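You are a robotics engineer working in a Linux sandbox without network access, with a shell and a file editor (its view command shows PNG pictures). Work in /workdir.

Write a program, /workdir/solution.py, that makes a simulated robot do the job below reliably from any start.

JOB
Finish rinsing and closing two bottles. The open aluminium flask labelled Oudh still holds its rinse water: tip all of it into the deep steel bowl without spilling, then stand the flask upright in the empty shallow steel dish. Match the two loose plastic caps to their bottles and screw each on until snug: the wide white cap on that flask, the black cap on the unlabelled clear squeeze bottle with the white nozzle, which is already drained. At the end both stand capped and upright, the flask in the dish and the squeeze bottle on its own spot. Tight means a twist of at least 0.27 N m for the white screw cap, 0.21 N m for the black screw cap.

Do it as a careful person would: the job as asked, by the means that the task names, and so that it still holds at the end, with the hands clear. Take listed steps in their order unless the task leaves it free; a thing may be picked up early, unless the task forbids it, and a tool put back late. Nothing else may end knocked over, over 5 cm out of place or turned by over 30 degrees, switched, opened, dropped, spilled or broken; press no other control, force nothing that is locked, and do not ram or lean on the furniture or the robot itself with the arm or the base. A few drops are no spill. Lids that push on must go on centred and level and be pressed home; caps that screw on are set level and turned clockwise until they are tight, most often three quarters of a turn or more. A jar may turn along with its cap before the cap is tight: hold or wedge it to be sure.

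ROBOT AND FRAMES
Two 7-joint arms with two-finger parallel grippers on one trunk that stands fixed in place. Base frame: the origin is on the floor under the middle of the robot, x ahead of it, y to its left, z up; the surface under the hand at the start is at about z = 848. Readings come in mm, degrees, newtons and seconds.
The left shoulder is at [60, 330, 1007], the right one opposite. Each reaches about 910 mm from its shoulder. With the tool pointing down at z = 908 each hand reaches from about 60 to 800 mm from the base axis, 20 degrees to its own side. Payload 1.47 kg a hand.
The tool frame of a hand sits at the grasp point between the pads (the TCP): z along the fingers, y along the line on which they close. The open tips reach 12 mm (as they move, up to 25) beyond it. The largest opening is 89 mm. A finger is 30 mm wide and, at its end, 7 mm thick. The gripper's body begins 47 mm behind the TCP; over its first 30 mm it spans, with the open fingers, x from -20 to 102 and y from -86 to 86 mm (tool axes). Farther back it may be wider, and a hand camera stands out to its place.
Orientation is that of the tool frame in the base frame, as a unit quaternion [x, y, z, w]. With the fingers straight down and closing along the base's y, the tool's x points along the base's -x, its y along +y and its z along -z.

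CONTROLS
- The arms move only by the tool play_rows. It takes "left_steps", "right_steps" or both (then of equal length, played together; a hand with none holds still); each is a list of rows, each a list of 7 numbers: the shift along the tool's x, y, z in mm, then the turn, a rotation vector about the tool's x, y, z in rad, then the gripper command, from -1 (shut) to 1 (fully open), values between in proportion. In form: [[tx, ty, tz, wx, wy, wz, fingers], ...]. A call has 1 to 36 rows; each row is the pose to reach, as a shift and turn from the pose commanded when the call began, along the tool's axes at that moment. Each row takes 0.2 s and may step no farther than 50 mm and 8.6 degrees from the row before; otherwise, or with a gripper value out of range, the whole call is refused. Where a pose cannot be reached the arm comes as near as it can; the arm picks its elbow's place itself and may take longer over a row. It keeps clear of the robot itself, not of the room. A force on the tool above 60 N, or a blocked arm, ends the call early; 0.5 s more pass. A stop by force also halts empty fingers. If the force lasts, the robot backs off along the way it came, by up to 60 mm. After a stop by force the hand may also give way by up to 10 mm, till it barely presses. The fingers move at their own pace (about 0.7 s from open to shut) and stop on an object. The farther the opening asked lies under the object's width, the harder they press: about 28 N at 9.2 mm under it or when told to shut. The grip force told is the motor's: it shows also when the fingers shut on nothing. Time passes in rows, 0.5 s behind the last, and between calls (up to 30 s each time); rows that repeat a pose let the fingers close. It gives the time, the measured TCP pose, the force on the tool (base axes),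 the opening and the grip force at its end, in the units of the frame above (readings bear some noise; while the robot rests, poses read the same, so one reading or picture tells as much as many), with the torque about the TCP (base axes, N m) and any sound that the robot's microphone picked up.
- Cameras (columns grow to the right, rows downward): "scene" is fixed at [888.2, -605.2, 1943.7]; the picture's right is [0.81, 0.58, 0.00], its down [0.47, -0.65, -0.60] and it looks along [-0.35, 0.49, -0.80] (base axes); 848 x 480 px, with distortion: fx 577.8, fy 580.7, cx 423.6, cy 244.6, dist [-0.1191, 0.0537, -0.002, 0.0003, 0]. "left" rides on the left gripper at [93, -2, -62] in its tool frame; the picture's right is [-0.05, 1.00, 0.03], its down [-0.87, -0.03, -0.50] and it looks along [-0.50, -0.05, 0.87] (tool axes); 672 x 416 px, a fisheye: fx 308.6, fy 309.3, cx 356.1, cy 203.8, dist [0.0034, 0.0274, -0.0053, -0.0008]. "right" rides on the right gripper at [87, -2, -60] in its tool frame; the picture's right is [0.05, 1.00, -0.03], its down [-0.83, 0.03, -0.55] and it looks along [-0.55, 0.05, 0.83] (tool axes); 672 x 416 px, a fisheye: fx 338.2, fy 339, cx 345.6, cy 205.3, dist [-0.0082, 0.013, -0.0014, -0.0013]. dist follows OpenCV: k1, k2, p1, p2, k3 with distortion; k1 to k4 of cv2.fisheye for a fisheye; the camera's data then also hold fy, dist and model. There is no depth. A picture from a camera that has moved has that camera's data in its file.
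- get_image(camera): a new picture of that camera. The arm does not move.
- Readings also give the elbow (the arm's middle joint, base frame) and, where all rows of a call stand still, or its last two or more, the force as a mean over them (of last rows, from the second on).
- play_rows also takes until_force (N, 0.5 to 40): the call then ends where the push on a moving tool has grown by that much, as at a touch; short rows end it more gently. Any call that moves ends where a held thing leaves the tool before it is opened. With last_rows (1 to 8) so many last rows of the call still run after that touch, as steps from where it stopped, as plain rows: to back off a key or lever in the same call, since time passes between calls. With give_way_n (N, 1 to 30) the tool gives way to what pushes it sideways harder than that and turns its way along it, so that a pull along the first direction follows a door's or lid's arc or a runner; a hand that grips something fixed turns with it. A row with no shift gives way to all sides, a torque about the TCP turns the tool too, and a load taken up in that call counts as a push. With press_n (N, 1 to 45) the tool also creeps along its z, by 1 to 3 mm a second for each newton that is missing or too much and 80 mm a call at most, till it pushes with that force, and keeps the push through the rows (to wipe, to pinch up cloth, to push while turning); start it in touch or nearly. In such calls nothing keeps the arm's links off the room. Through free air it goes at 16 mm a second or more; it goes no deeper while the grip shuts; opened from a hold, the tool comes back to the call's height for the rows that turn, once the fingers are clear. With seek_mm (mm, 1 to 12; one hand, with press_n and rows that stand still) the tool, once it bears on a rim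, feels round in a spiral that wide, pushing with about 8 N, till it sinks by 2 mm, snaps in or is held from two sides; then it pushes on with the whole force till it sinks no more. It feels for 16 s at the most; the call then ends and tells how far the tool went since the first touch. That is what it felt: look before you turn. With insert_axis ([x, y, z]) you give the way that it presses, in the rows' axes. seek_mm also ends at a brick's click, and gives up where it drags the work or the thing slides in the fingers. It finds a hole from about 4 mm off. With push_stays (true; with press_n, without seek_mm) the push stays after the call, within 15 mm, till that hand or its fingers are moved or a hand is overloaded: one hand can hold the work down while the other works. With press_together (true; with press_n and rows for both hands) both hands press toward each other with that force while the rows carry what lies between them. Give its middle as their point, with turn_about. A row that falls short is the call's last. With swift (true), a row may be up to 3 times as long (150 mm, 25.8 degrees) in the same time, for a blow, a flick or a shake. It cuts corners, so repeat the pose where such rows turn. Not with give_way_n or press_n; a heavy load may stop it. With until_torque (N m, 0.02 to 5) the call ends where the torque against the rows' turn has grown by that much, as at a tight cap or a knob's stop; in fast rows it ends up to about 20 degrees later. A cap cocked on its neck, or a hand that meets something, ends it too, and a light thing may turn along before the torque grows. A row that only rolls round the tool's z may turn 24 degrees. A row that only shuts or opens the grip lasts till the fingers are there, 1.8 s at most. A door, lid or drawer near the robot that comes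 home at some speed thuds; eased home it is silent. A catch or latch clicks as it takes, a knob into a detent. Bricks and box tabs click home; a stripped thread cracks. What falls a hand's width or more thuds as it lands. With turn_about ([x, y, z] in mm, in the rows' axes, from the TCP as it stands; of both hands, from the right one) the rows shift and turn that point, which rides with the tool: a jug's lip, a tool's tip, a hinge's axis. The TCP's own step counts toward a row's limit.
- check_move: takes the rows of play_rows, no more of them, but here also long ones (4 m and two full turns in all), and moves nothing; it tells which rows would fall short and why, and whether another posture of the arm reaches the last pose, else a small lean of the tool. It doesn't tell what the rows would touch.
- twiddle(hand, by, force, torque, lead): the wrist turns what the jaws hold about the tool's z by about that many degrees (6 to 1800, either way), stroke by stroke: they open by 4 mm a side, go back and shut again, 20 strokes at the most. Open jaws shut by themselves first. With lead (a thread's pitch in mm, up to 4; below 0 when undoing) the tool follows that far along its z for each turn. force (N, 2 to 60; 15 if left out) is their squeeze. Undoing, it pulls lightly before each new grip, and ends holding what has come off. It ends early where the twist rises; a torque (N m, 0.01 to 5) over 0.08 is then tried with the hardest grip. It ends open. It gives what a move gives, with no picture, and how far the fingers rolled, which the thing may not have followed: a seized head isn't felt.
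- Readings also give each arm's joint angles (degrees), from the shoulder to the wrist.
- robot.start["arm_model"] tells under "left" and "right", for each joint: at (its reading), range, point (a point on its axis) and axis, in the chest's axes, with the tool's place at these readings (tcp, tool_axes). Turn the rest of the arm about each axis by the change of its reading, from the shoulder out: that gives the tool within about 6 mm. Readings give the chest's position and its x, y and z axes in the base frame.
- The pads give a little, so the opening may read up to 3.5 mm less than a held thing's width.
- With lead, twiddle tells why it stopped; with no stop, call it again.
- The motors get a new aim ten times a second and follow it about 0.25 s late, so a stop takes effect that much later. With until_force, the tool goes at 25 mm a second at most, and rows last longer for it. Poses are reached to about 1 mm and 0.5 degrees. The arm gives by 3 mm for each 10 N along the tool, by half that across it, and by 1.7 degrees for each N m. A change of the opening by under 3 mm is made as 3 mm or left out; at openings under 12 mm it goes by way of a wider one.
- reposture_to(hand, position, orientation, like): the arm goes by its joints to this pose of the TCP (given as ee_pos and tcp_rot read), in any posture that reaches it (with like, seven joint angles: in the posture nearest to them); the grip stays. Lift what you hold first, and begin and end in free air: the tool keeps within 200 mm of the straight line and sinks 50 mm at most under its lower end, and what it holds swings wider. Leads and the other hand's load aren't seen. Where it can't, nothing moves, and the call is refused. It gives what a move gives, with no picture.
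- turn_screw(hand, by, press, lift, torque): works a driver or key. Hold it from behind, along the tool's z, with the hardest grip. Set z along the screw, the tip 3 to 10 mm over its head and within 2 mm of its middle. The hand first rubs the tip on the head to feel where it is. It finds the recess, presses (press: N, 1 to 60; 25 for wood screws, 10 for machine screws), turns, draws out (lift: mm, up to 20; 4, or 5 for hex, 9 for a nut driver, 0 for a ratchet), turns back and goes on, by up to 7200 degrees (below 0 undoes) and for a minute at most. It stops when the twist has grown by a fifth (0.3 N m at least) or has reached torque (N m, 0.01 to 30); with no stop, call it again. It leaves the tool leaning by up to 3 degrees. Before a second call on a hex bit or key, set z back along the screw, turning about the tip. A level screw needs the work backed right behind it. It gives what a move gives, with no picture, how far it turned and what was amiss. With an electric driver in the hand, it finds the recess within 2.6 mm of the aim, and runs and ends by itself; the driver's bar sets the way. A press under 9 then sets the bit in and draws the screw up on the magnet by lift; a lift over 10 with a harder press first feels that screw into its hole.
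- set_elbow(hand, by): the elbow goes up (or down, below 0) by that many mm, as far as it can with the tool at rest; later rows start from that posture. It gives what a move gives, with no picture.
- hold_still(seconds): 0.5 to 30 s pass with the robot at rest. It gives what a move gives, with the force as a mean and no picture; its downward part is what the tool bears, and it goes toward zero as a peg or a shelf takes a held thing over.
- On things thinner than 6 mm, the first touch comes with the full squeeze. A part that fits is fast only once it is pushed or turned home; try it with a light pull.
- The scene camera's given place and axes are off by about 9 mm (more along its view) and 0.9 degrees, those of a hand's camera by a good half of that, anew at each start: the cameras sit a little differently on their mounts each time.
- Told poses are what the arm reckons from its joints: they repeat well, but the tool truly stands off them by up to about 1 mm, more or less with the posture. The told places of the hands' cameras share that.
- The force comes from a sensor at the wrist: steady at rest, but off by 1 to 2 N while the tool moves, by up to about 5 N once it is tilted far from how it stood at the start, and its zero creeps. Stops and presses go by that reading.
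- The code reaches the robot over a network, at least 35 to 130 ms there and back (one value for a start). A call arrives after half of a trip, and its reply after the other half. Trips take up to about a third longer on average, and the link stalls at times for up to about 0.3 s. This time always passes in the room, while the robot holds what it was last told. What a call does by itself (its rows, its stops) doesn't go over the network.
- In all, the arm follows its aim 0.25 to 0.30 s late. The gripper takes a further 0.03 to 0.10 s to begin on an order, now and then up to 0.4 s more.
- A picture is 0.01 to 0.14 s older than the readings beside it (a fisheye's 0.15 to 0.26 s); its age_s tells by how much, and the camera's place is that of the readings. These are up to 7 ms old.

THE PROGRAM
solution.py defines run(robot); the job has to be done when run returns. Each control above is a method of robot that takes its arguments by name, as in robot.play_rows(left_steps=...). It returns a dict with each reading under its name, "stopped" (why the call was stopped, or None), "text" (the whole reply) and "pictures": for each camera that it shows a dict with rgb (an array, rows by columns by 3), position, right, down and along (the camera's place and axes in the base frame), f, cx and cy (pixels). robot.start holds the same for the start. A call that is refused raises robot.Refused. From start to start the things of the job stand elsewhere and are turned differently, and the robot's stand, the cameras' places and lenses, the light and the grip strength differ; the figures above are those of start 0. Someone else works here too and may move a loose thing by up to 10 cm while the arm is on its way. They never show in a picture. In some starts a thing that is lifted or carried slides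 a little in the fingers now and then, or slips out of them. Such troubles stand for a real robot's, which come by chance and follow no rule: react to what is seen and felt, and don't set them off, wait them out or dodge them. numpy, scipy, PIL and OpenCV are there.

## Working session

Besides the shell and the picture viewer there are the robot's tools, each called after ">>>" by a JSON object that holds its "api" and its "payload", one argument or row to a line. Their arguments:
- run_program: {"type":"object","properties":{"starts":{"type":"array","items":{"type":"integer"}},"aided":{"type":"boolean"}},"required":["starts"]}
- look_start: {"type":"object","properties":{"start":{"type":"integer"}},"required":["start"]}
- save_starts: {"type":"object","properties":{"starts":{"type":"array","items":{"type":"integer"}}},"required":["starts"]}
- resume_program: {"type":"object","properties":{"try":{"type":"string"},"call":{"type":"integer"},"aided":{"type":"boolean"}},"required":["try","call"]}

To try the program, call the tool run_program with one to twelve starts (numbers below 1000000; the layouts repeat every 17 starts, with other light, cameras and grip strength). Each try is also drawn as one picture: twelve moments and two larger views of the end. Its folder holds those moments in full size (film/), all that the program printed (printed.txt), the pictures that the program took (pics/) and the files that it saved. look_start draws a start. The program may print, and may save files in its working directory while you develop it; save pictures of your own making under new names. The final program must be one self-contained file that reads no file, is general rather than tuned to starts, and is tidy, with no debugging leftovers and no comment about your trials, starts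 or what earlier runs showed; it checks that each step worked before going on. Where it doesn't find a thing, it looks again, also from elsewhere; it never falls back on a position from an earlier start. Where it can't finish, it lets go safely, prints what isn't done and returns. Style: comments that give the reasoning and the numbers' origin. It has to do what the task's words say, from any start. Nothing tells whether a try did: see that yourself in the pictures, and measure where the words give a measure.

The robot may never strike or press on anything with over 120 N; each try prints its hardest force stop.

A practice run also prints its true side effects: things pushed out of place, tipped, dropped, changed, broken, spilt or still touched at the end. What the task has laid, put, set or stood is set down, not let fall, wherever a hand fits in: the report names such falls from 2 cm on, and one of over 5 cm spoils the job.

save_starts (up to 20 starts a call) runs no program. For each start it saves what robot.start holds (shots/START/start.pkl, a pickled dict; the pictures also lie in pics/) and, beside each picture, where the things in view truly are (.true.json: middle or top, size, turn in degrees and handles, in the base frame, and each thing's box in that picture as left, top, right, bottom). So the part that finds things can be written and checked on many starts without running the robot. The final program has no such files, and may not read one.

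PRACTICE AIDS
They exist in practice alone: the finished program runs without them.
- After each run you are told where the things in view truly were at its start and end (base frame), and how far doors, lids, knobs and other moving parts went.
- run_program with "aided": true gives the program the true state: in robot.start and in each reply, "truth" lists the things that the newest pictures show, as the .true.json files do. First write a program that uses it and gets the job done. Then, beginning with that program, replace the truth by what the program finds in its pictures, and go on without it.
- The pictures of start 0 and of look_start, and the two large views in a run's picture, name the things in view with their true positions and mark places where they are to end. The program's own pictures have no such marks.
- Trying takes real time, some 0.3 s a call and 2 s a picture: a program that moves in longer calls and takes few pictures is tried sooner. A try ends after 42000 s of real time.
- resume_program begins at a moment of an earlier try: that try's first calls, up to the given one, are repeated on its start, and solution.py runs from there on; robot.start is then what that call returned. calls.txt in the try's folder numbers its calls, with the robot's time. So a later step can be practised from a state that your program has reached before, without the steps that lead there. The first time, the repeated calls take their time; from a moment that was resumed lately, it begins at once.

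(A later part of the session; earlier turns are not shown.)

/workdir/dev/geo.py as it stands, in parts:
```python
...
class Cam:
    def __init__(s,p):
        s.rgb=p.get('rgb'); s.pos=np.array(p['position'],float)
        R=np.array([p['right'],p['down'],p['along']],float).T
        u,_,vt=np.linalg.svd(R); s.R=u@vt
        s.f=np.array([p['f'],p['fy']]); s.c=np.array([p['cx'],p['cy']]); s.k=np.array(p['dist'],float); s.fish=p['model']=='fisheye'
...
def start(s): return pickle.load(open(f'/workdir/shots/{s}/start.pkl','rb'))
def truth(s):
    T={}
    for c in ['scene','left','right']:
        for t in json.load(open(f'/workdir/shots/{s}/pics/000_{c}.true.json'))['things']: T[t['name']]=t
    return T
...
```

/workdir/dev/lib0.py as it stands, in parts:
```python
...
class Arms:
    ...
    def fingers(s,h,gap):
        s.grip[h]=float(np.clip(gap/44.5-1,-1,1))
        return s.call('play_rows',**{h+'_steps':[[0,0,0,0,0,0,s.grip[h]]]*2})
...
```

View /workdir/dev/m.png

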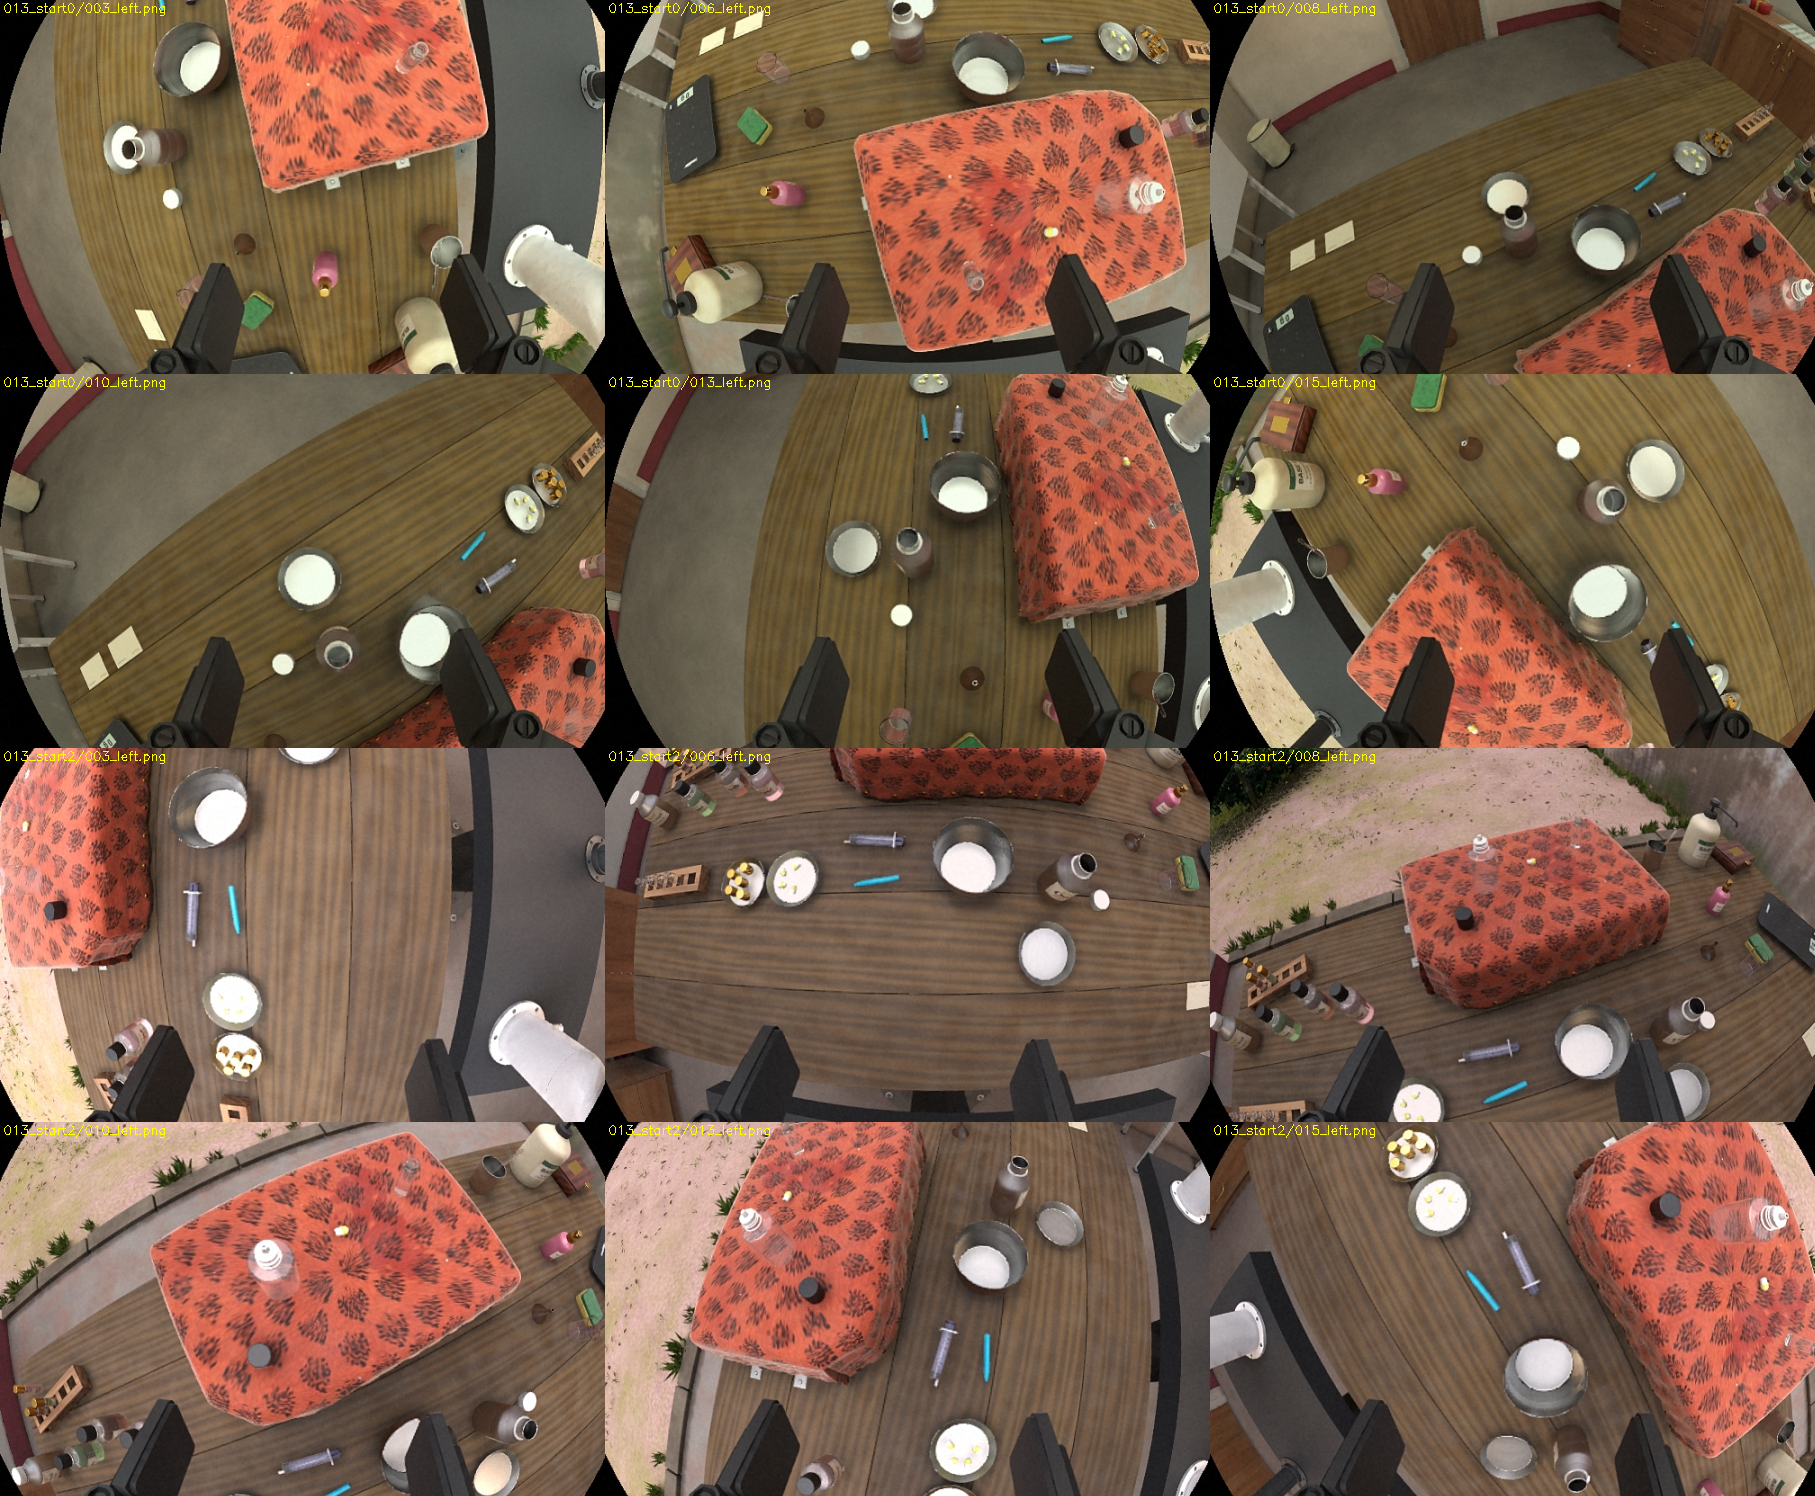

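```bash
mkdir -p /workdir/src; cd /workdir; cat > src/p1_head.py <<'E'
import itertools
import math

import cv2
import numpy as np
from scipy import ndimage, optimize
from scipy.spatial.transform import Rotation

HANDS = ("left", "right")
SIDE = {"left": 1, "right": -1}
UP = np.array([0.0, 0.0, 1.0])


def turn(axis, degrees):
    """Matrix of a turn about 'x', 'y' or 'z'."""
    return Rotation.from_euler(axis, degrees, degrees=True).as_matrix()


def tool_axes(azimuth, pitch):
    """Tool leaning by pitch from straight down toward azimuth, its camera on the upper, far side."""
    return turn("z", azimuth) @ turn("y", -pitch) @ np.diag([1.0, -1.0, -1.0])


def ring(radius, height, count):
    a = np.linspace(0, 2 * np.pi, count, endpoint=False)
    return np.stack([radius * np.cos(a), radius * np.sin(a), np.full(count, float(height))], 1)


def blur(image, sigma):
    return cv2.GaussianBlur(image, (0, 0), sigma)

E
cat > src/p2_cam.py <<'E'

class View:
    """One picture of a hand's fisheye camera, with its geometry."""

    def __init__(self, picture, hand, tcp, axes, gap):
        self.hand = hand
        self.rgb = np.asarray(picture["rgb"], np.float32)
        self.grey = self.rgb.mean(2)
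        self.f = np.array([picture["f"], picture["fy"]], float)
        self.centre = np.array([picture["cx"], picture["cy"]], float)
        self.dist = np.r_[1.0, picture["dist"]][::-1]
        told = Rotation.from_matrix(np.array([picture[k] for k in ("right", "down", "along")]).T)
        self.told = np.array(picture["position"], float), told.as_matrix()
        self.remount(np.zeros(6))
        self.valid = self.free_pixels(tcp, axes, gap)

    def remount(self, error):
        """Correct the told place by the mount's error: shift (mm) and turn (degrees) in camera axes."""
        place, axes = self.told
        self.place = place + axes @ error[:3]
        self.axes = axes @ Rotation.from_rotvec(np.radians(error[3:])).as_matrix()

    def project(self, points):
        q = (points - self.place) @ self.axes
        r = np.hypot(q[..., 0], q[..., 1]) + 1e-9
        angle = np.minimum(np.arctan2(r, q[..., 2]), 1.4)
        scale = angle * np.polyval(self.dist, angle * angle) / r
        return q[..., :2] * scale[..., None] * self.f + self.centre

    def rays(self, pixels):
        m = (pixels - self.centre) / self.f
        r = np.hypot(m[..., 0], m[..., 1]) + 1e-9
        angle = r
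        for _ in range(6):
            angle = r / np.polyval(self.dist, angle * angle)
        return np.concatenate([m * (np.sin(angle) / r)[..., None], np.cos(angle)[..., None]], -1) @ self.axes.T

    def on_plane(self, pixels, z):
        d = self.rays(pixels)
        return self.place + d * ((z - self.place[2]) / d[..., 2])[..., None]

    def free_pixels(self, tcp, axes, gap):
        """1 where a pixel shows the room: inside the lens's circle and not one of the own fingers."""
        lit = (blur(self.grey, 1) > 6).astype(np.uint8)
        rows, columns = np.indices(lit.shape)
        inner = np.hypot(columns - self.centre[0], rows - self.centre[1]) < 300
        valid = cv2.erode(lit | inner.astype(np.uint8), np.ones((7, 7), np.uint8))
        tip = np.interp(gap, [30, 60, 89], [25, 21, 12])
        for side in (-1, 1):
            corners = [(x, side * (gap / 2 + y), tip - z) for x in (-17, 19)
                       for y, z in ((-4, -3), (11, -3), (-4, 50), (20, 45), (45, 75), (-4, 75))]
            hull = cv2.convexHull(self.project(tcp + np.array(corners) @ axes.T).astype(np.int32))
            cv2.fillConvexPoly(valid, hull, 0)
            cv2.polylines(valid, [hull], True, 0, 9)
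        return valid.astype(np.float32)

    def sample(self, points, *images):
        """The images' values where these points of the room appear (0 outside the picture)."""
        uv = self.project(points).astype(np.float32)
        return [cv2.remap(image, uv[..., 0], uv[..., 1], cv2.INTER_LINEAR) for image in images]

    def redness(self):
        smooth = blur(self.rgb, 1) + 8
        return np.log(smooth[..., 0] / smooth[..., 1])


class Grid:
    """Square cells over the work area; rows run along x, columns along y."""

    def __init__(self, step, low=(180, -620), high=(1060, 620)):
        self.step, self.low = step, np.array(low, float)
        self.xy = np.stack(np.meshgrid(*[np.arange(a, b, step) for a, b in zip(low, high)], indexing="ij"), -1).astype(float)

    def at(self, z):
        return np.dstack([self.xy, np.broadcast_to(z, self.xy.shape[:2])])


def agreement(views, grid, z, where, scale):
    """How well the views' texture (finer than scale, in cells) agrees if it lies on the plane z."""
    total, squares, count = 0, 0, 0
    for view, mask in zip(views, where):
        grey, seen = view.sample(grid.at(z), view.grey, mask)
        seen = (seen > 0.99).astype(np.float32)
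        level = np.log(grey + 8)
        detail = (level - blur(level * seen, scale) / (blur(seen, scale) + 1e-6)) * seen
        detail /= np.sqrt(blur(detail ** 2, 2 * scale)) + 0.01
        total, squares, count = total + detail, squares + detail ** 2, count + seen
    return (total ** 2 - squares) / np.maximum(count * (count - 1), 30)


def peak_offset(score):
    """Place of a match's peak from the middle of its window, to a fraction of a cell."""
    i, j = np.unravel_index(score.argmax(), score.shape)
    if score[i, j] < 0.6 or min(i, j) == 0 or max(i, j) == len(score) - 1:
        return None
    fine = [(a - c) / (2 * (a - 2 * b + c) - 1e-9) for a, b, c in (score[i - 1:i + 2, j], score[i, j - 1:j + 2])]
    return np.array([i, j]) + fine - len(score) // 2


def cloth_matches(views, cloth, grid, z, search):
    """For each view: numbers of the cloth's patches that it shows, and the pixels where it does."""
    half = 16
    flat = []
    for view in views:
        grey, seen = view.sample(grid.at(z), view.grey, view.valid)
        # Oblique and far views blur the pattern; 0.4 pixel a millimetre is the least that still matches.
        offset = view.place - grid.at(z)
        sharpness = view.f[0] * offset[..., 2] / (offset ** 2).sum(-1)
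        whole = cv2.erode((seen > 0.99).astype(np.uint8), np.ones((2 * half + 1,) * 2, np.uint8))
        flat.append((blur(grey, 0.8), sharpness * whole * (sharpness > 0.4)))
    found = [([], []) for _ in views]
    edge = half + search
    inside = np.argwhere(cloth[edge:-edge:20, edge:-edge:20]) * 20 + edge
    for number, (i, j) in enumerate(inside):
        best = int(np.argmax([quality[i, j] for _, quality in flat]))
        patch = flat[best][0][i - half:i + half + 1, j - half:j + half + 1]
        for view, (grey, quality), (numbers, pixels) in zip(views, flat, found):
            if quality[i, j] > 0:
                window = grey[i - edge:i + edge + 1, j - edge:j + edge + 1]
                shift = peak_offset(cv2.matchTemplate(window, patch, cv2.TM_CCOEFF_NORMED))
                if shift is not None:
                    numbers.append(number)
                    pixels.append(view.project(np.r_[grid.xy[i, j] + shift * grid.step, z]))
    return [(np.array(n, int), np.array(p).reshape(-1, 2)) for n, p in found]


def calibrate(views):
    """Mount errors of both cameras and the height of the cloth, from making its pattern agree in all views."""
    coarse = Grid(5)
    # The cloth's log(red / green) is about 0.8, the wood's 0.3.
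    orange = [cv2.morphologyEx((v.redness() > 0.56).astype(np.float32), cv2.MORPH_CLOSE, np.ones((15, 15))) * v.valid
              for v in views]
    heights = np.arange(760, 940, 4.0)
    z = heights[np.argmax([agreement(views, coarse, h, orange, 4).sum() for h in heights])]
    votes = sum(v.sample(coarse.at(z), m)[0] for v, m in zip(views, orange))
    seen = sum(v.sample(coarse.at(z), v.valid)[0] for v in views)
    area = largest(votes > np.maximum(2.5, 0.75 * seen))
    fine = Grid(1, coarse.xy[area].min(0) - 20, coarse.xy[area].max(0) + 20)
    cells = np.moveaxis((fine.xy - coarse.low) / coarse.step, -1, 0)
    cloth = ndimage.map_coordinates(ndimage.binary_erosion(area, iterations=4), cells, order=0)

    def apply(state):
        for view in views:
            view.remount(state[:12].reshape(2, 6)[HANDS.index(view.hand)])

    def misfit(state, matches):
        apply(state)
        places = np.concatenate([v.on_plane(p, state[12])[:, :2] for v, (_, p) in zip(views, matches)])
        numbers = np.concatenate([n for n, _ in matches])
        means = np.stack([np.bincount(numbers, c) for c in places.T], 1) / np.maximum(np.bincount(numbers), 1)[:, None]
        # The task's 5 mm and 0.5 degrees hold back what the pictures leave open.
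        return np.r_[(places - means[numbers]).ravel(), state[:12] / np.tile([5, 5, 5, 0.5, 0.5, 0.5], 2)]

    state = np.r_[np.zeros(12), z]
    for search, tolerance in ((18, 2.0), (6, 1.0), (4, 0.5)):
        matches = cloth_matches(views, cloth, fine, state[12], search)
        fit = optimize.least_squares(misfit, state, args=(matches,), loss="soft_l1", f_scale=tolerance, max_nfev=25)
        state = fit.x
        apply(state)
    return dict(zip(HANDS, state[:12].reshape(2, 6))), state[12], np.median(np.abs(fit.fun)), [len(n) for n,_ in matches], area


def largest(mask):
    """The largest connected part of a mask, its holes filled."""
    labels, count = ndimage.label(mask)
    return ndimage.binary_fill_holes(labels == 1 + np.argmax(np.bincount(labels.ravel(), minlength=count + 2)[1:]))

E
cat > dev/off.py <<'E'
import sys,glob,json,pickle,time,os; sys.path.insert(0,'/workdir/dev')
import geo
src=''.join(open(f).read() for f in sorted(glob.glob('/workdir/src/p*.py')))
exec(compile(src,'all','exec'))
def mounts(s):
    # told camera mount in the tool frame, from the start's readings
    f=f'/workdir/shots/{s}/start.pkl'
    st=pickle.load(open(f if os.path.exists(f) else '/workdir/shots/0/start.pkl','rb')); M={}
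    for h in HANDS:
        p=st['pictures'][h]; R=Rotation.from_quat(st[h+'_tcp_rot']).as_matrix(); t=np.array(st[h+'_ee_pos'])
        Rc=Rotation.from_matrix(np.array([p[k] for k in('right','down','along')]).T).as_matrix()
        M[h]=(R.T@(np.array(p['position'])-t),R.T@Rc)
    return M
def loadview(path,M,gap=89):
    p=json.load(open(path[:-4]+'.json')); p['rgb']=cv2.imread(path)[...,::-1].copy(); h='left' if 'left' in os.path.basename(path) else 'right'
    Rc=Rotation.from_matrix(np.array([p[k] for k in('right','down','along')]).T).as_matrix()
    R=Rc@M[h][1].T; t=np.array(p['position'])-R@M[h][0]
    v=View(p,h,t,R,gap); v.path=path; v.tool=(t,R); return v
def survey(run,s,n=99):
    M=mounts(s); return [loadview(f,M) for f in sorted(glob.glob(f'/workdir/runs/{run}_start{s}/pics/*.png')) if 'scene' not in f][:n]
def save(name,rgb): cv2.imwrite('/workdir/dev/'+name,np.ascontiguousarray(np.clip(rgb,0,255).astype(np.uint8)[...,::-1]))
def tile(ims,cols):
    ims=[np.dstack([i]*3) if i.ndim==2 else i for i in ims]
    while len(ims)%cols: ims.append(ims[0]*0)
    return np.vstack([np.hstack(ims[i:i+cols]) for i in range(0,len(ims),cols)])
np.set_printoptions(precision=2,suppress=True,linewidth=200)
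E
cat > dev/t.py <<'E'
exec(open('/workdir/dev/off.py').read())
for s in [0,1,2,3,4,7,11,13]:
    V=survey('013',s); t=time.process_time()
    m,z,res,n,area=calibrate(V); T=geo.truth(s)
    print(s,'z %.1f'%z,T['plain plastic bottle']['foot_top_z'][0],'res %.2f'%res,m['left'],m['right'],n,'%.1fs'%(time.process_time()-t))
    pickle.dump((m,z),open(f'/workdir/dev/cal{s}.pkl','wb'))
save('m.png',tile([cv2.resize(v.rgb*(.4+.6*v.valid[...,None]),None,fx=.6,fy=.6) for v in V[:4]],2))
E
python dev/t.py
```

```text
0 z 848.3 849.0 res 0.22 [ 1.39  2.83  0.57  0.22 -0.13  0.29] [  1.04   5.51 -11.65   0.49  -0.05  -0.2 ] [102, 108, 58, 95, 3, 1, 83, 43, 69, 100, 15, 0, 98, 52] 3.5s
1 z 836.7 838.0 res 0.28 [ 2.1  -0.78 -4.6  -0.24 -0.09 -0.45] [ 1.03 -2.11 -2.63 -0.18  0.23 -0.22] [154, 179, 38, 155, 31, 10, 95, 101, 155, 173, 36, 0, 126, 126] 3.7s
2 z 844.9 844.0 res 0.16 [ 0.88 -3.66  1.15  0.28 -0.04 -0.02] [  3.97  -5.71 -10.03  -0.58  -0.01   0.52] [0, 0, 0, 0, 0, 4, 0, 4, 1, 0, 4, 4, 4, 4] 2.3s
3 z 852.9 853.0 res 0.27 [ 5.52  3.9   6.64  0.44 -0.75 -0.04] [ 1.09 -0.85 11.26 -0.06  0.18  0.42] [0, 0, 2, 0, 2, 9, 2, 7, 5, 0, 9, 8, 9, 5] 2.7s
4 z 840.3 841.0 res 0.29 [ -0.31  -0.68 -14.11  -0.18  -0.04   0.11] [-3.76  5.62  1.94 -0.1  -0.03 -0.08] [98, 93, 77, 89, 2, 0, 85, 36, 62, 93, 9, 0, 83, 35] 3.3s
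7 z 849.5 848.0 res 0.47 [ 3.05 -0.05  7.84  0.09 -0.22 -0.06] [10.22  5.79  2.47  0.55 -0.79 -0.07] [0, 0, 29, 2, 67, 77, 72, 65, 52, 0, 74, 75, 75, 73] 3.3s
11 z 853.7 854.0 res 0.32 [ 1.4   7.04 -7.83  0.15  0.09 -0.  ] [-0.95  4.73 -3.68 -0.14 -0.57 -0.16] [0, 0, 50, 0, 78, 88, 90, 90, 29, 0, 82, 90, 75, 79] 3.3s
13 z 835.0 835.0 res 0.29 [-1.29  6.97  2.94  0.13  0.06  0.64] [-1.22 -2.76  4.95 -0.39 -0.19 -0.08] [138, 134, 85, 119, 7, 0, 104, 33, 79, 115, 13, 0, 91, 67] 3.9s
```

```bash
cd /workdir; cat > dev/t.py <<'E'
exec(open('/workdir/dev/off.py').read())
ims=[]
for s in [2,3,4]:
    V=survey('013',s)
    for v in (V[5],V[6]):
        o=cv2.morphologyEx((v.redness() > 0.56).astype(np.float32), cv2.MORPH_CLOSE, np.ones((15, 15))) * v.valid
        ims+=[v.rgb*(.3+.7*v.valid[...,None]),np.clip(v.redness()*250,0,255),o*255]
save('m.png',cv2.resize(tile(ims,3),None,fx=.6,fy=.6,interpolation=cv2.INTER_AREA))
E
python dev/t.py
```

```text
(no output)
```

View /workdir/dev/m.png

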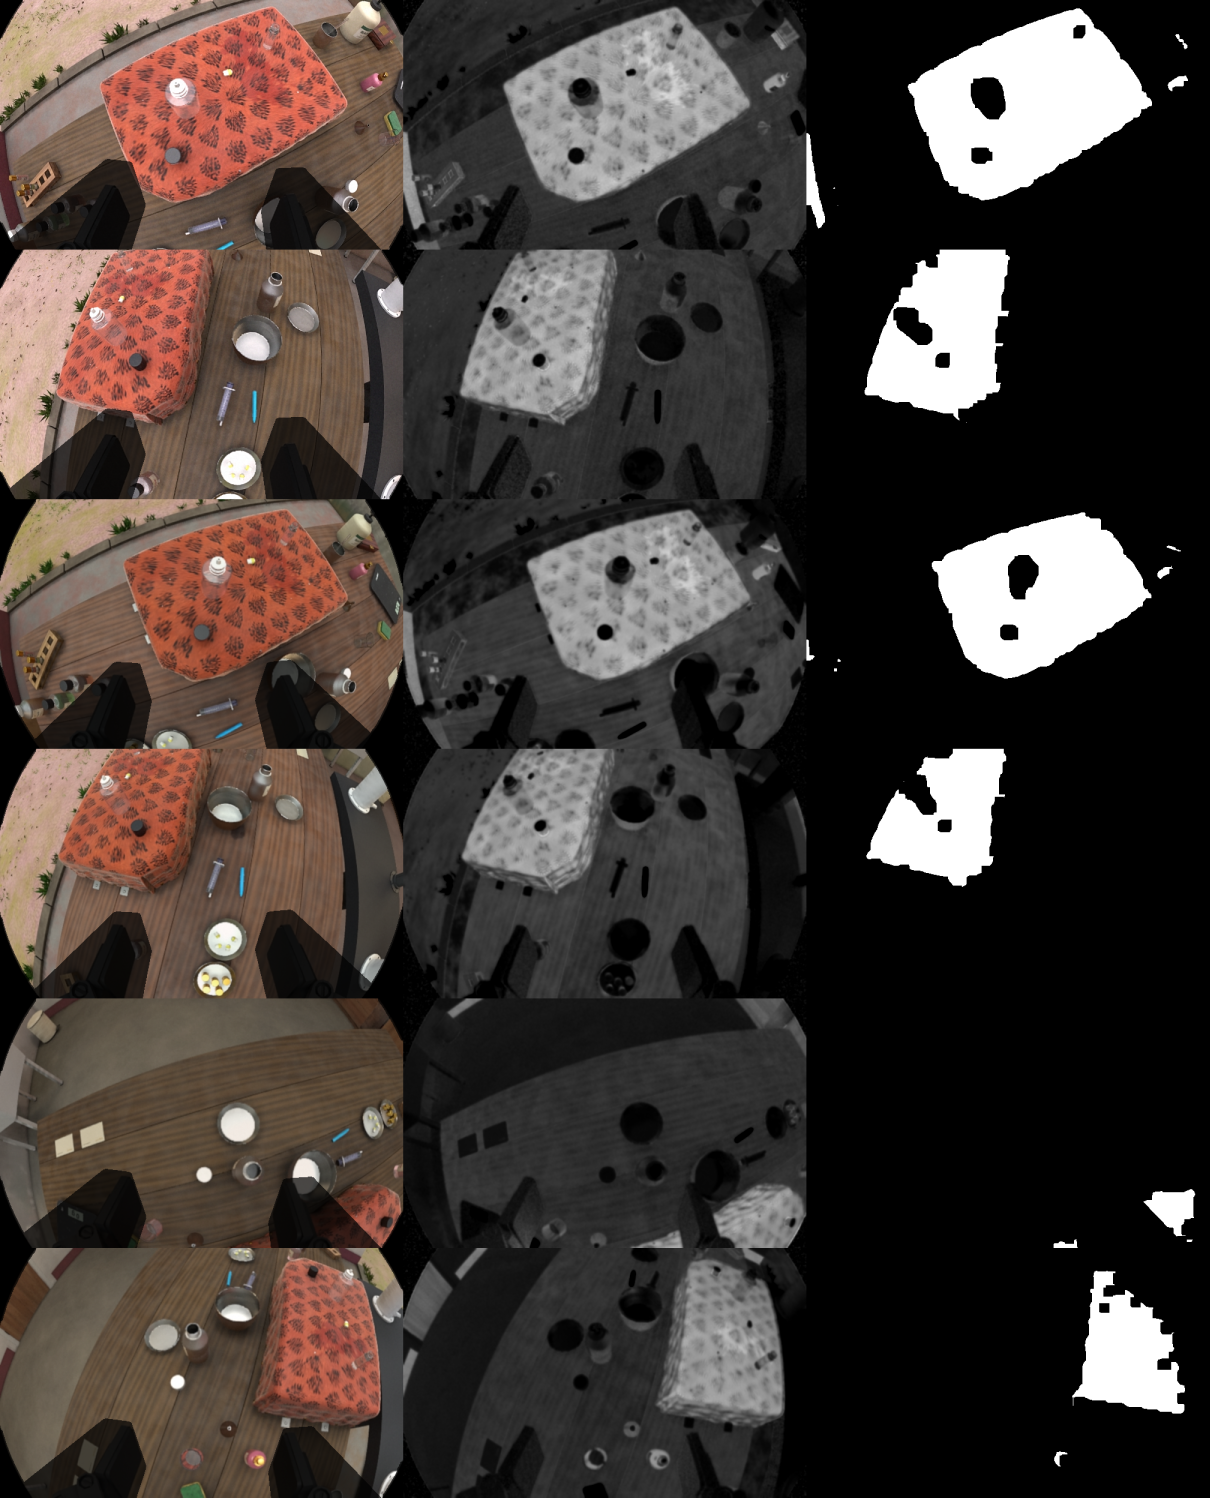

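```bash
cd /workdir; cat > dev/t.py <<'E'
exec(open('/workdir/dev/off.py').read())
ims=[]
for s in [2,3,4]:
    V=survey('013',s); m,z=pickle.load(open(f'/workdir/dev/cal{s}.pkl','rb'))
    for v in V: v.remount(m[v.hand])
    g=Grid(5)
    orange = [cv2.morphologyEx((v.redness() > 0.56).astype(np.float32), cv2.MORPH_CLOSE, np.ones((15, 15))) * v.valid for v in V]
    votes = sum(v.sample(g.at(z), m)[0] for v, m in zip(V, orange)); seen = sum(v.sample(g.at(z), v.valid)[0] for v in V)
    ims+=[votes*18,seen*18,votes/(seen+1e-3)*255]
    print([round(float(np.percentile(v.redness()[v.valid>0],97)),2) for v in V])
save('m.png',cv2.resize(tile(ims,3),None,fx=1.5,fy=1.5))
E
python dev/t.py
```

```text
[0.63, 0.57, 0.71, 0.72, 0.68, 0.72, 0.68, 0.69, 0.67, 0.65, 0.63, 0.65, 0.63, 0.6]
[0.6, 0.63, 0.69, 0.72, 0.66, 0.69, 0.65, 0.63, 0.7, 0.45, 0.64, 0.67, 0.65, 0.63]
[0.61, 0.71, 0.65, 0.63, 0.56, 0.42, 0.61, 0.6, 0.75, 0.74, 0.73, 0.58, 0.73, 0.71]
```

View /workdir/dev/m.png

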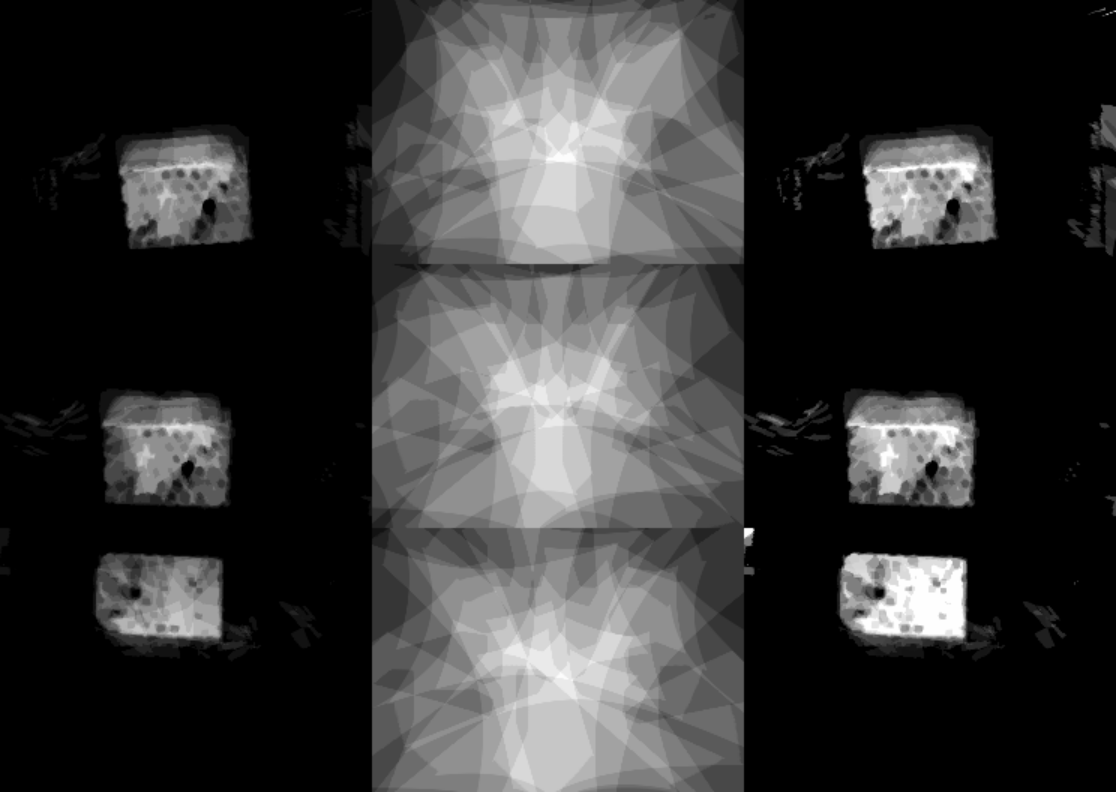

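```bash
cd /workdir; cat > dev/t.py <<'E'
exec(open('/workdir/dev/off.py').read())
for s in range(17):
    M=mounts(s); T=geo.truth(s); b=T['plain plastic bottle']; a=np.radians(b['yaw']); u=np.array([np.cos(a),np.sin(a)]); w=np.array([-u[1],u[0]])
    z=b['foot_top_z'][0]; c=np.array(b['centre'][:2])+u*110
    out=[]
    for h in HANDS:
        v=loadview(f'/workdir/shots/{s}/pics/000_{h}.png',M)
        L=np.log(blur(v.rgb,1)+4); r=L[...,0]-L[...,1]; y=L[...,1]-L[...,2]
        g=Grid(3,c-70,c+70); R,Y,S,G=v.sample(g.at(z),r,y,v.valid,v.grey); m=S>.99
        cc=np.array([750,350]) if b['yaw']>0 else np.array([350,100])
        g=Grid(3,cc-120,cc+120); R2,Y2,S2,G2=v.sample(g.at(z-130),r,y,v.valid,v.grey); m2=S2>.99
        out.append('cloth r %s y %.2f g %3d | wood r %s y %.2f g %3d'%(np.percentile(R[m],[10,50,90]),np.median(Y[m]),np.median(G[m]),np.percentile(R2[m2],[50,90]),np.median(Y2[m2]),np.median(G2[m2])) if m.any() and m2.any() else '-')
    print(s,*out,sep='  || ')
E
python dev/t.py
```

```text
0  || cloth r [0.55 0.65 0.78] y 0.25 g 114 | wood r [0.18 0.2 ] y 0.50 g  96  || cloth r [0.53 0.64 0.77] y 0.27 g 121 | wood r [0.13 0.16] y 0.47 g  95
1  || cloth r [0.64 0.73 0.86] y 0.27 g 125 | wood r [0.33 0.36] y 0.24 g 102  || cloth r [0.58 0.67 0.8 ] y 0.32 g 112 | wood r [0.27 0.3 ] y 0.26 g  87
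2  || cloth r [0.39 0.44 0.49] y 0.10 g 169 | wood r [0.21 0.23] y 0.19 g 107  || cloth r [0.38 0.45 0.54] y 0.20 g 132 | wood r [0.12 0.13] y 0.21 g  96
3  || cloth r [0.43 0.49 0.53] y 0.25 g 144 | wood r [0.25 0.27] y 0.18 g 128  || cloth r [0.42 0.48 0.56] y 0.19 g 132 | wood r [0.25 0.27] y 0.12 g 122
4  || cloth r [0.53 0.6  0.72] y 0.18 g 104 | wood r [0.18 0.21] y 0.25 g  83  || cloth r [0.59 0.69 0.81] y 0.19 g 126 | wood r [0.25 0.28] y 0.30 g  94
5  || cloth r [0.61 0.71 0.84] y 0.26 g 114 | wood r [0.27 0.29] y 0.07 g 109  || cloth r [0.67 0.77 0.89] y 0.20 g 105 | wood r [0.32 0.35] y 0.06 g  97
6  || cloth r [0.59 0.68 0.8 ] y 0.29 g 124 | wood r [0.13 0.15] y 0.27 g 108  || cloth r [0.67 0.75 0.87] y 0.44 g 120 | wood r [0.22 0.24] y 0.43 g  96
7  || cloth r [0.33 0.38 0.41] y 0.22 g 178 | wood r [0.2  0.22] y 0.14 g 118  || cloth r [0.55 0.61 0.72] y 0.09 g 122 | wood r [0.27 0.28] y 0.04 g  98
8  || cloth r [0.47 0.53 0.59] y 0.17 g 139 | wood r [0.18 0.2 ] y 0.26 g  86  || cloth r [0.4  0.45 0.52] y 0.23 g 161 | wood r [0.17 0.18] y 0.30 g  97
9  || cloth r [0.43 0.52 0.64] y 0.26 g 106 | wood r [0.15 0.18] y 0.24 g  91  || cloth r [0.61 0.71 0.82] y 0.14 g  99 | wood r [0.32 0.36] y 0.19 g  76
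10  || cloth r [0.49 0.55 0.64] y 0.26 g 149 | wood r [0.25 0.27] y 0.29 g 109  || cloth r [0.4  0.47 0.56] y 0.21 g 119 | wood r [0.18 0.2 ] y 0.20 g 100
11  || cloth r [0.49 0.56 0.65] y 0.13 g 141 | wood r [0.2  0.22] y 0.15 g  92  || cloth r [0.38 0.46 0.55] y 0.09 g 157 | wood r [0.16 0.17] y 0.10 g 110
12  || cloth r [0.67 0.77 0.89] y 0.37 g 119 | wood r [0.39 0.42] y 0.21 g  95  || cloth r [0.69 0.78 0.91] y 0.23 g 109 | wood r [0.35 0.4 ] y 0.11 g  86
13  || cloth r [0.59 0.68 0.8 ] y 0.15 g 117 | wood r [0.34 0.37] y 0.03 g 108  || cloth r [0.62 0.71 0.83] y 0.35 g 121 | wood r [0.37 0.41] y 0.13 g 111
14  || cloth r [0.56 0.64 0.77] y 0.27 g 125 | wood r [0.14 0.16] y 0.28 g 116  || cloth r [0.69 0.77 0.92] y 0.30 g 111 | wood r [0.22 0.26] y 0.32 g  92
15  || cloth r [0.62 0.71 0.86] y 0.36 g 116 | wood r [0.25 0.26] y 0.43 g  97  || cloth r [0.56 0.66 0.78] y 0.23 g 111 | wood r [0.22 0.24] y 0.35 g  91
16  || cloth r [0.53 0.59 0.64] y 0.15 g 153 | wood r [0.33 0.36] y 0.01 g 128  || cloth r [0.36 0.42 0.5 ] y 0.20 g 152 | wood r [0.18 0.2 ] y 0.07 g 123
```

```bash
cd /workdir; python - <<'E'
s=open('src/p2_cam.py').read()
a=s.index('def calibrate(views):'); b=s.index('    def apply(state):')
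s=s[:a]+'''def cloth_area(views, grid, z):
    """Where on the plane z the views agree on a strong pattern in a reddish colour."""
    score = blur(agreement(views, grid, z, [v.reddish for v in views], 20 / grid.step), 15 / grid.step)
    return largest(score > 0.4 * np.percentile(score, 98)), score.sum()


def calibrate(views):
    """Mount errors of both cameras and the height of the cloth, from making its pattern agree in all views."""
    coarse = Grid(5)
    heights = np.arange(780, 920, 5.0)
    z = heights[np.argmax([cloth_area(views, coarse, h)[1] for h in heights])]

'''+s[b:]
s=s.replace('''        matches = cloth_matches(views, cloth, fine, state[12], search)
''','''        area = cloth_area(views, coarse, state[12])[0]
        matches = cloth_matches(views, coarse.xy[::4, ::4][area[::4, ::4]], state[12], search)
''')
s=s.replace('''def cloth_matches(views, cloth, grid, z, search):
    """For each view: numbers of the cloth's patches that it shows, and the pixels where it does."""
    half = 16
''','''def cloth_matches(views, places, z, search):
    """For each view: numbers of the patches round these places that it shows, and the pixels where it does."""
    half = 16
    edge = half + search
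    grid = Grid(1, places.min(0) - edge, places.max(0) + edge + 1)
''')
s=s.replace('''    edge = half + search
    inside = np.argwhere(cloth[edge:-edge:20, edge:-edge:20]) * 20 + edge
    for number, (i, j) in enumerate(inside):
''','''    for number, (i, j) in enumerate((places - grid.low).astype(int)):
''')
s=s.replace('''        self.remount(np.zeros(6))
        self.valid = self.free_pixels(tcp, axes, gap)
''','''        self.tool = tcp, axes, gap
        self.remount(np.zeros(6))
        self.valid = self.free_pixels()
        level = np.log(blur(self.rgb, 1) + 8)
        self.redness = level[..., 0] - level[..., 1]
        # Colour casts differ from picture to picture, but the cloth is always redder than most of one.
        red = (self.redness > np.median(self.redness[self.valid > 0]) + 0.12).astype(np.float32)
        self.reddish = cv2.morphologyEx(red, cv2.MORPH_CLOSE, np.ones((15, 15))) * self.valid
''')
s=s.replace('''    def free_pixels(self, tcp, axes, gap):
        """1 where a pixel shows the room: inside the lens's circle and not one of the own fingers."""
''','''    def free_pixels(self):
        """1 where a pixel shows the room: inside the lens's circle and not one of the own fingers."""
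        tcp, axes, gap = self.tool
''')
a=s.index('\n    def redness(self):'); b=s.index('\n\nclass Grid')
s=s[:a]+s[b:]
s=s.replace("detail /= np.sqrt(blur(detail ** 2, 2 * scale)) + 0.01","detail /= np.sqrt(blur(detail ** 2, 2 * scale)) + 0.05")
open('src/p2_cam.py','w').write(s)
s=open('dev/off.py').read().replace("; v.tool=(t,R)","")
open('dev/off.py','w').write(s)
E
cat > dev/t.py <<'E'
exec(open('/workdir/dev/off.py').read())
ims=[]
for s in [0,1,2,3,4,7,11,13]:
    V=survey('013',s); t=time.process_time()
    m,z,res,n,area=calibrate(V); T=geo.truth(s)
    print(s,'z %.1f'%z,T['plain plastic bottle']['foot_top_z'][0],'res %.2f'%res,m['left'],m['right'],n,'%.1fs'%(time.process_time()-t))
    pickle.dump((m,z),open(f'/workdir/dev/cal{s}.pkl','wb')); ims.append(area*255.)
    for v in V: v.valid=v.free_pixels()
    ims.append(cv2.resize(V[6].rgb*(.5+.5*V[6].valid[...,None]),area.shape[::-1],interpolation=cv2.INTER_AREA))
save('m.png',cv2.resize(tile(ims,4),None,fx=1.4,fy=1.4))
E
python dev/t.py
```

```text
0 z 848.3 849.0 res 0.24 [ 1.03  2.65  0.09  0.19 -0.08  0.31] [  1.66   5.53 -11.51   0.49  -0.14  -0.22] [195, 227, 116, 203, 32, 5, 130, 78, 178, 207, 28, 0, 157, 142] 3.8s
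1 z 836.8 838.0 res 0.33 [ 1.83 -0.8  -5.   -0.25 -0.07 -0.42] [ 1.21 -1.58 -2.86 -0.1   0.2  -0.22] [204, 232, 74, 209, 47, 17, 136, 131, 193, 219, 44, 4, 176, 188] 3.8s
2 z 844.7 844.0 res 0.39 [ 3.27 -5.11  1.11  0.17 -0.3   0.26] [ 4.71 -3.65 -8.99 -0.33 -0.    0.6 ] [0, 0, 45, 0, 135, 290, 169, 193, 72, 1, 156, 261, 198, 208] 3.5s
3 z 852.3 853.0 res 0.52 [ 5.24  2.72  6.81  0.33 -0.76 -0.04] [ 1.2  -1.28 11.67 -0.1   0.2   0.47] [0, 0, 29, 2, 81, 237, 120, 135, 97, 0, 185, 238, 198, 153] 3.8s
4 z 840.3 841.0 res 0.34 [  0.26   0.09 -14.07  -0.06  -0.13   0.06] [-4.04  4.9   1.93 -0.21 -0.   -0.06] [206, 190, 128, 191, 30, 10, 141, 63, 191, 196, 25, 0, 154, 148] 3.8s
7 z 849.6 848.0 res 0.51 [ 3.03  0.3   7.46  0.14 -0.21 -0.1 ] [10.08  5.87  2.62  0.57 -0.72 -0.04] [0, 1, 66, 24, 158, 273, 189, 193, 85, 0, 158, 238, 176, 165] 3.7s
11 z 853.2 854.0 res 0.43 [ 1.36  6.53 -7.49  0.07  0.09 -0.04] [-1.96  4.33 -3.15 -0.2  -0.44 -0.14] [0, 0, 95, 0, 156, 264, 211, 185, 53, 0, 126, 233, 138, 163] 3.8s
13 z 834.6 835.0 res 0.35 [-1.07  6.88  3.05  0.11  0.03  0.63] [-1.39 -2.48  5.11 -0.35 -0.17 -0.11] [220, 194, 143, 187, 18, 1, 136, 62, 157, 184, 16, 0, 130, 118] 3.7s
```

View /workdir/dev/m.png

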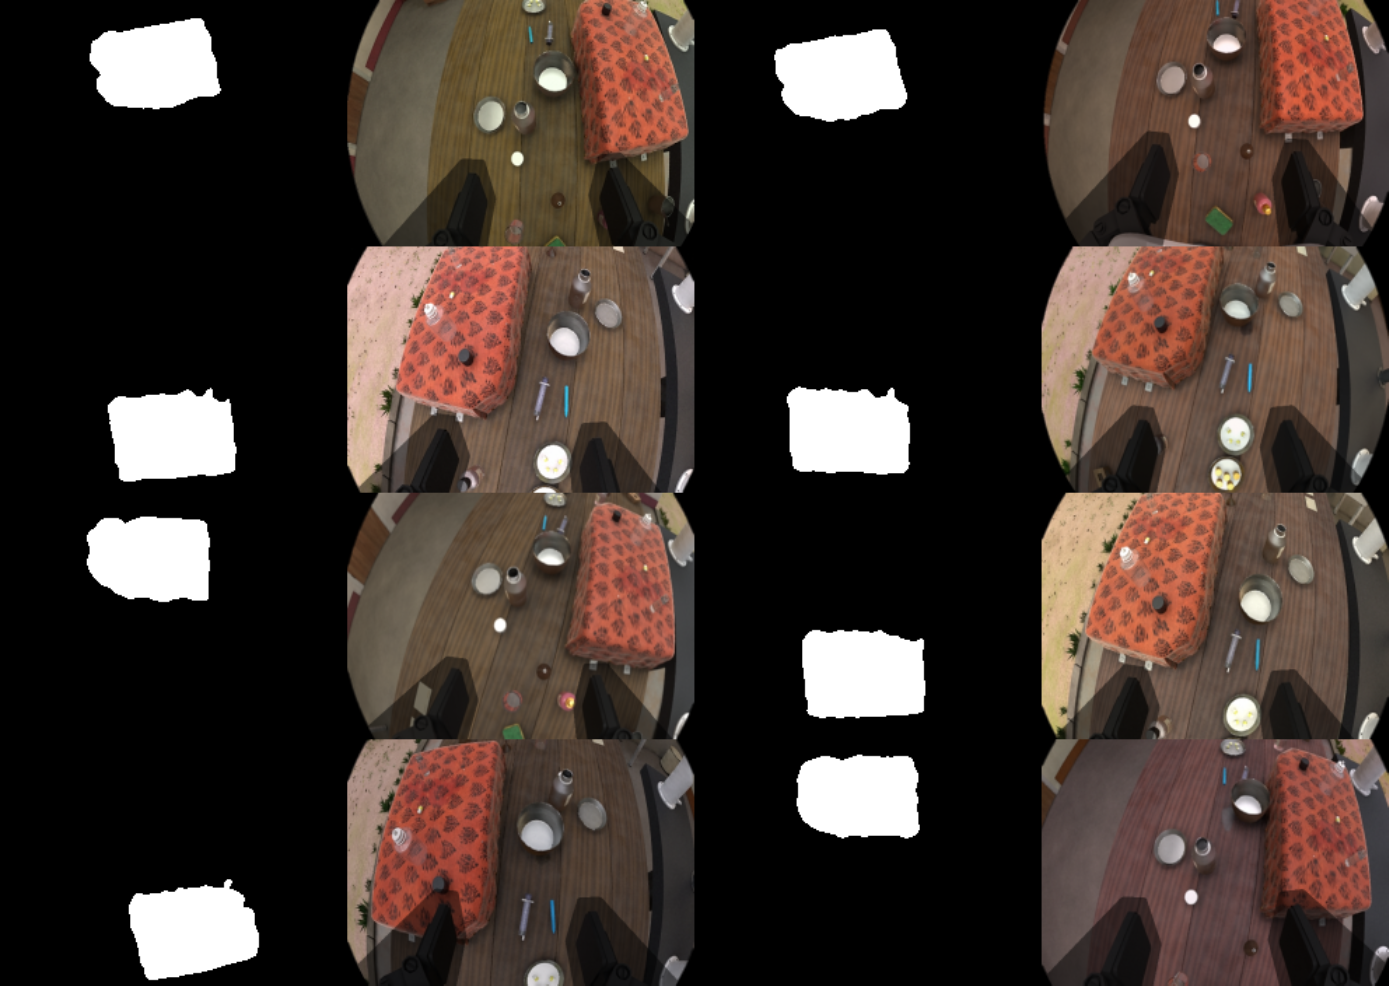

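```bash
cd /workdir; cat >> dev/off.py <<'E'
def calview(s,run='013'):
    V=survey(run,s); m,z=pickle.load(open(f'/workdir/dev/cal{s}.pkl','rb'))
    for v in V: v.remount(m[v.hand]); v.valid=v.free_pixels()
    return V,z
E
cat > dev/t.py <<'E'
exec(open('/workdir/dev/off.py').read())
ims=[]
for s in [0,1,2,3,4,7,11,13]:
    V,z=calview(s); t=time.process_time(); T=geo.truth(s)
    g=Grid(2.5,(300,-400),(900,400)); hs=np.arange(-160,-100,2.)
    sc=np.array([agreement(V,g,z+h,[v.valid*(1-v.reddish) for v in V],4).sum() for h in hs])
    i=sc.argmax(); a,b,c=sc[i-1:i+2]; zt=z+hs[i]+2*(a-c)/(2*(a-2*b+c))
    print(s,'%.1f'%zt,T['aluminium flask']['foot_top_z'][0],(sc/sc.max()*9).round().astype(int),time.process_time()-t)
    if s in(0,2):
        g=Grid(1.5); 
        for zz in (zt,z):
            st=[v.sample(g.at(zz),v.rgb,v.valid) for v in V]
            A=np.stack([np.where(m[...,None]>.99,c,np.nan) for c,m in st]); ims.append(np.nan_to_num(np.nanmedian(A,0))[::-1,::-1]*1.3)
save('m.png',tile(ims,2))
E
python dev/t.py 2>&1 | grep -v Warn
```

```text
  A=np.stack([np.where(m[...,None]>.99,c,np.nan) for c,m in st]); ims.append(np.nan_to_num(np.nanmedian(A,0))[::-1,::-1]*1.3)
0 718.2 719.0 [0 1 1 1 1 1 1 2 2 3 4 5 6 8 9 9 9 8 7 5 5 4 3 3 2 2 2 1 1 1] 2.9619449299999996
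1 707.4 708.0 [0 0 1 1 1 1 1 2 2 3 4 5 6 7 9 9 9 8 8 7 6 5 5 4 4 4 3 3 3 2] 2.2877605809999997
2 715.2 714.0 [1 1 1 1 1 1 1 1 2 2 3 4 6 7 8 9 9 8 7 6 5 4 3 3 3 2 2 2 2 2] 2.408096524000001
3 724.2 723.0 [1 1 1 1 1 1 1 2 2 3 4 5 6 7 8 9 9 9 8 7 6 5 4 4 3 3 2 2 2 2] 2.426333145000001
4 710.2 711.0 [1 1 1 1 1 1 1 2 2 3 4 6 7 8 9 9 9 8 7 6 5 5 4 4 3 3 3 2 2 2] 2.3859429230000018
7 719.8 718.0 [1 1 1 1 1 1 1 2 2 3 4 5 6 7 9 9 9 8 7 6 5 4 3 3 3 2 2 2 2 2] 2.247471635
11 723.5 724.0 [1 1 1 1 1 1 1 1 2 2 3 5 6 7 8 9 9 8 7 5 5 4 3 3 3 2 2 2 2 1] 2.346495588
13 705.3 705.0 [0 0 0 1 1 1 1 1 2 2 3 4 6 7 8 9 9 8 7 6 5 5 4 4 3 3 3 2 2 2] 2.4494519070000003
```

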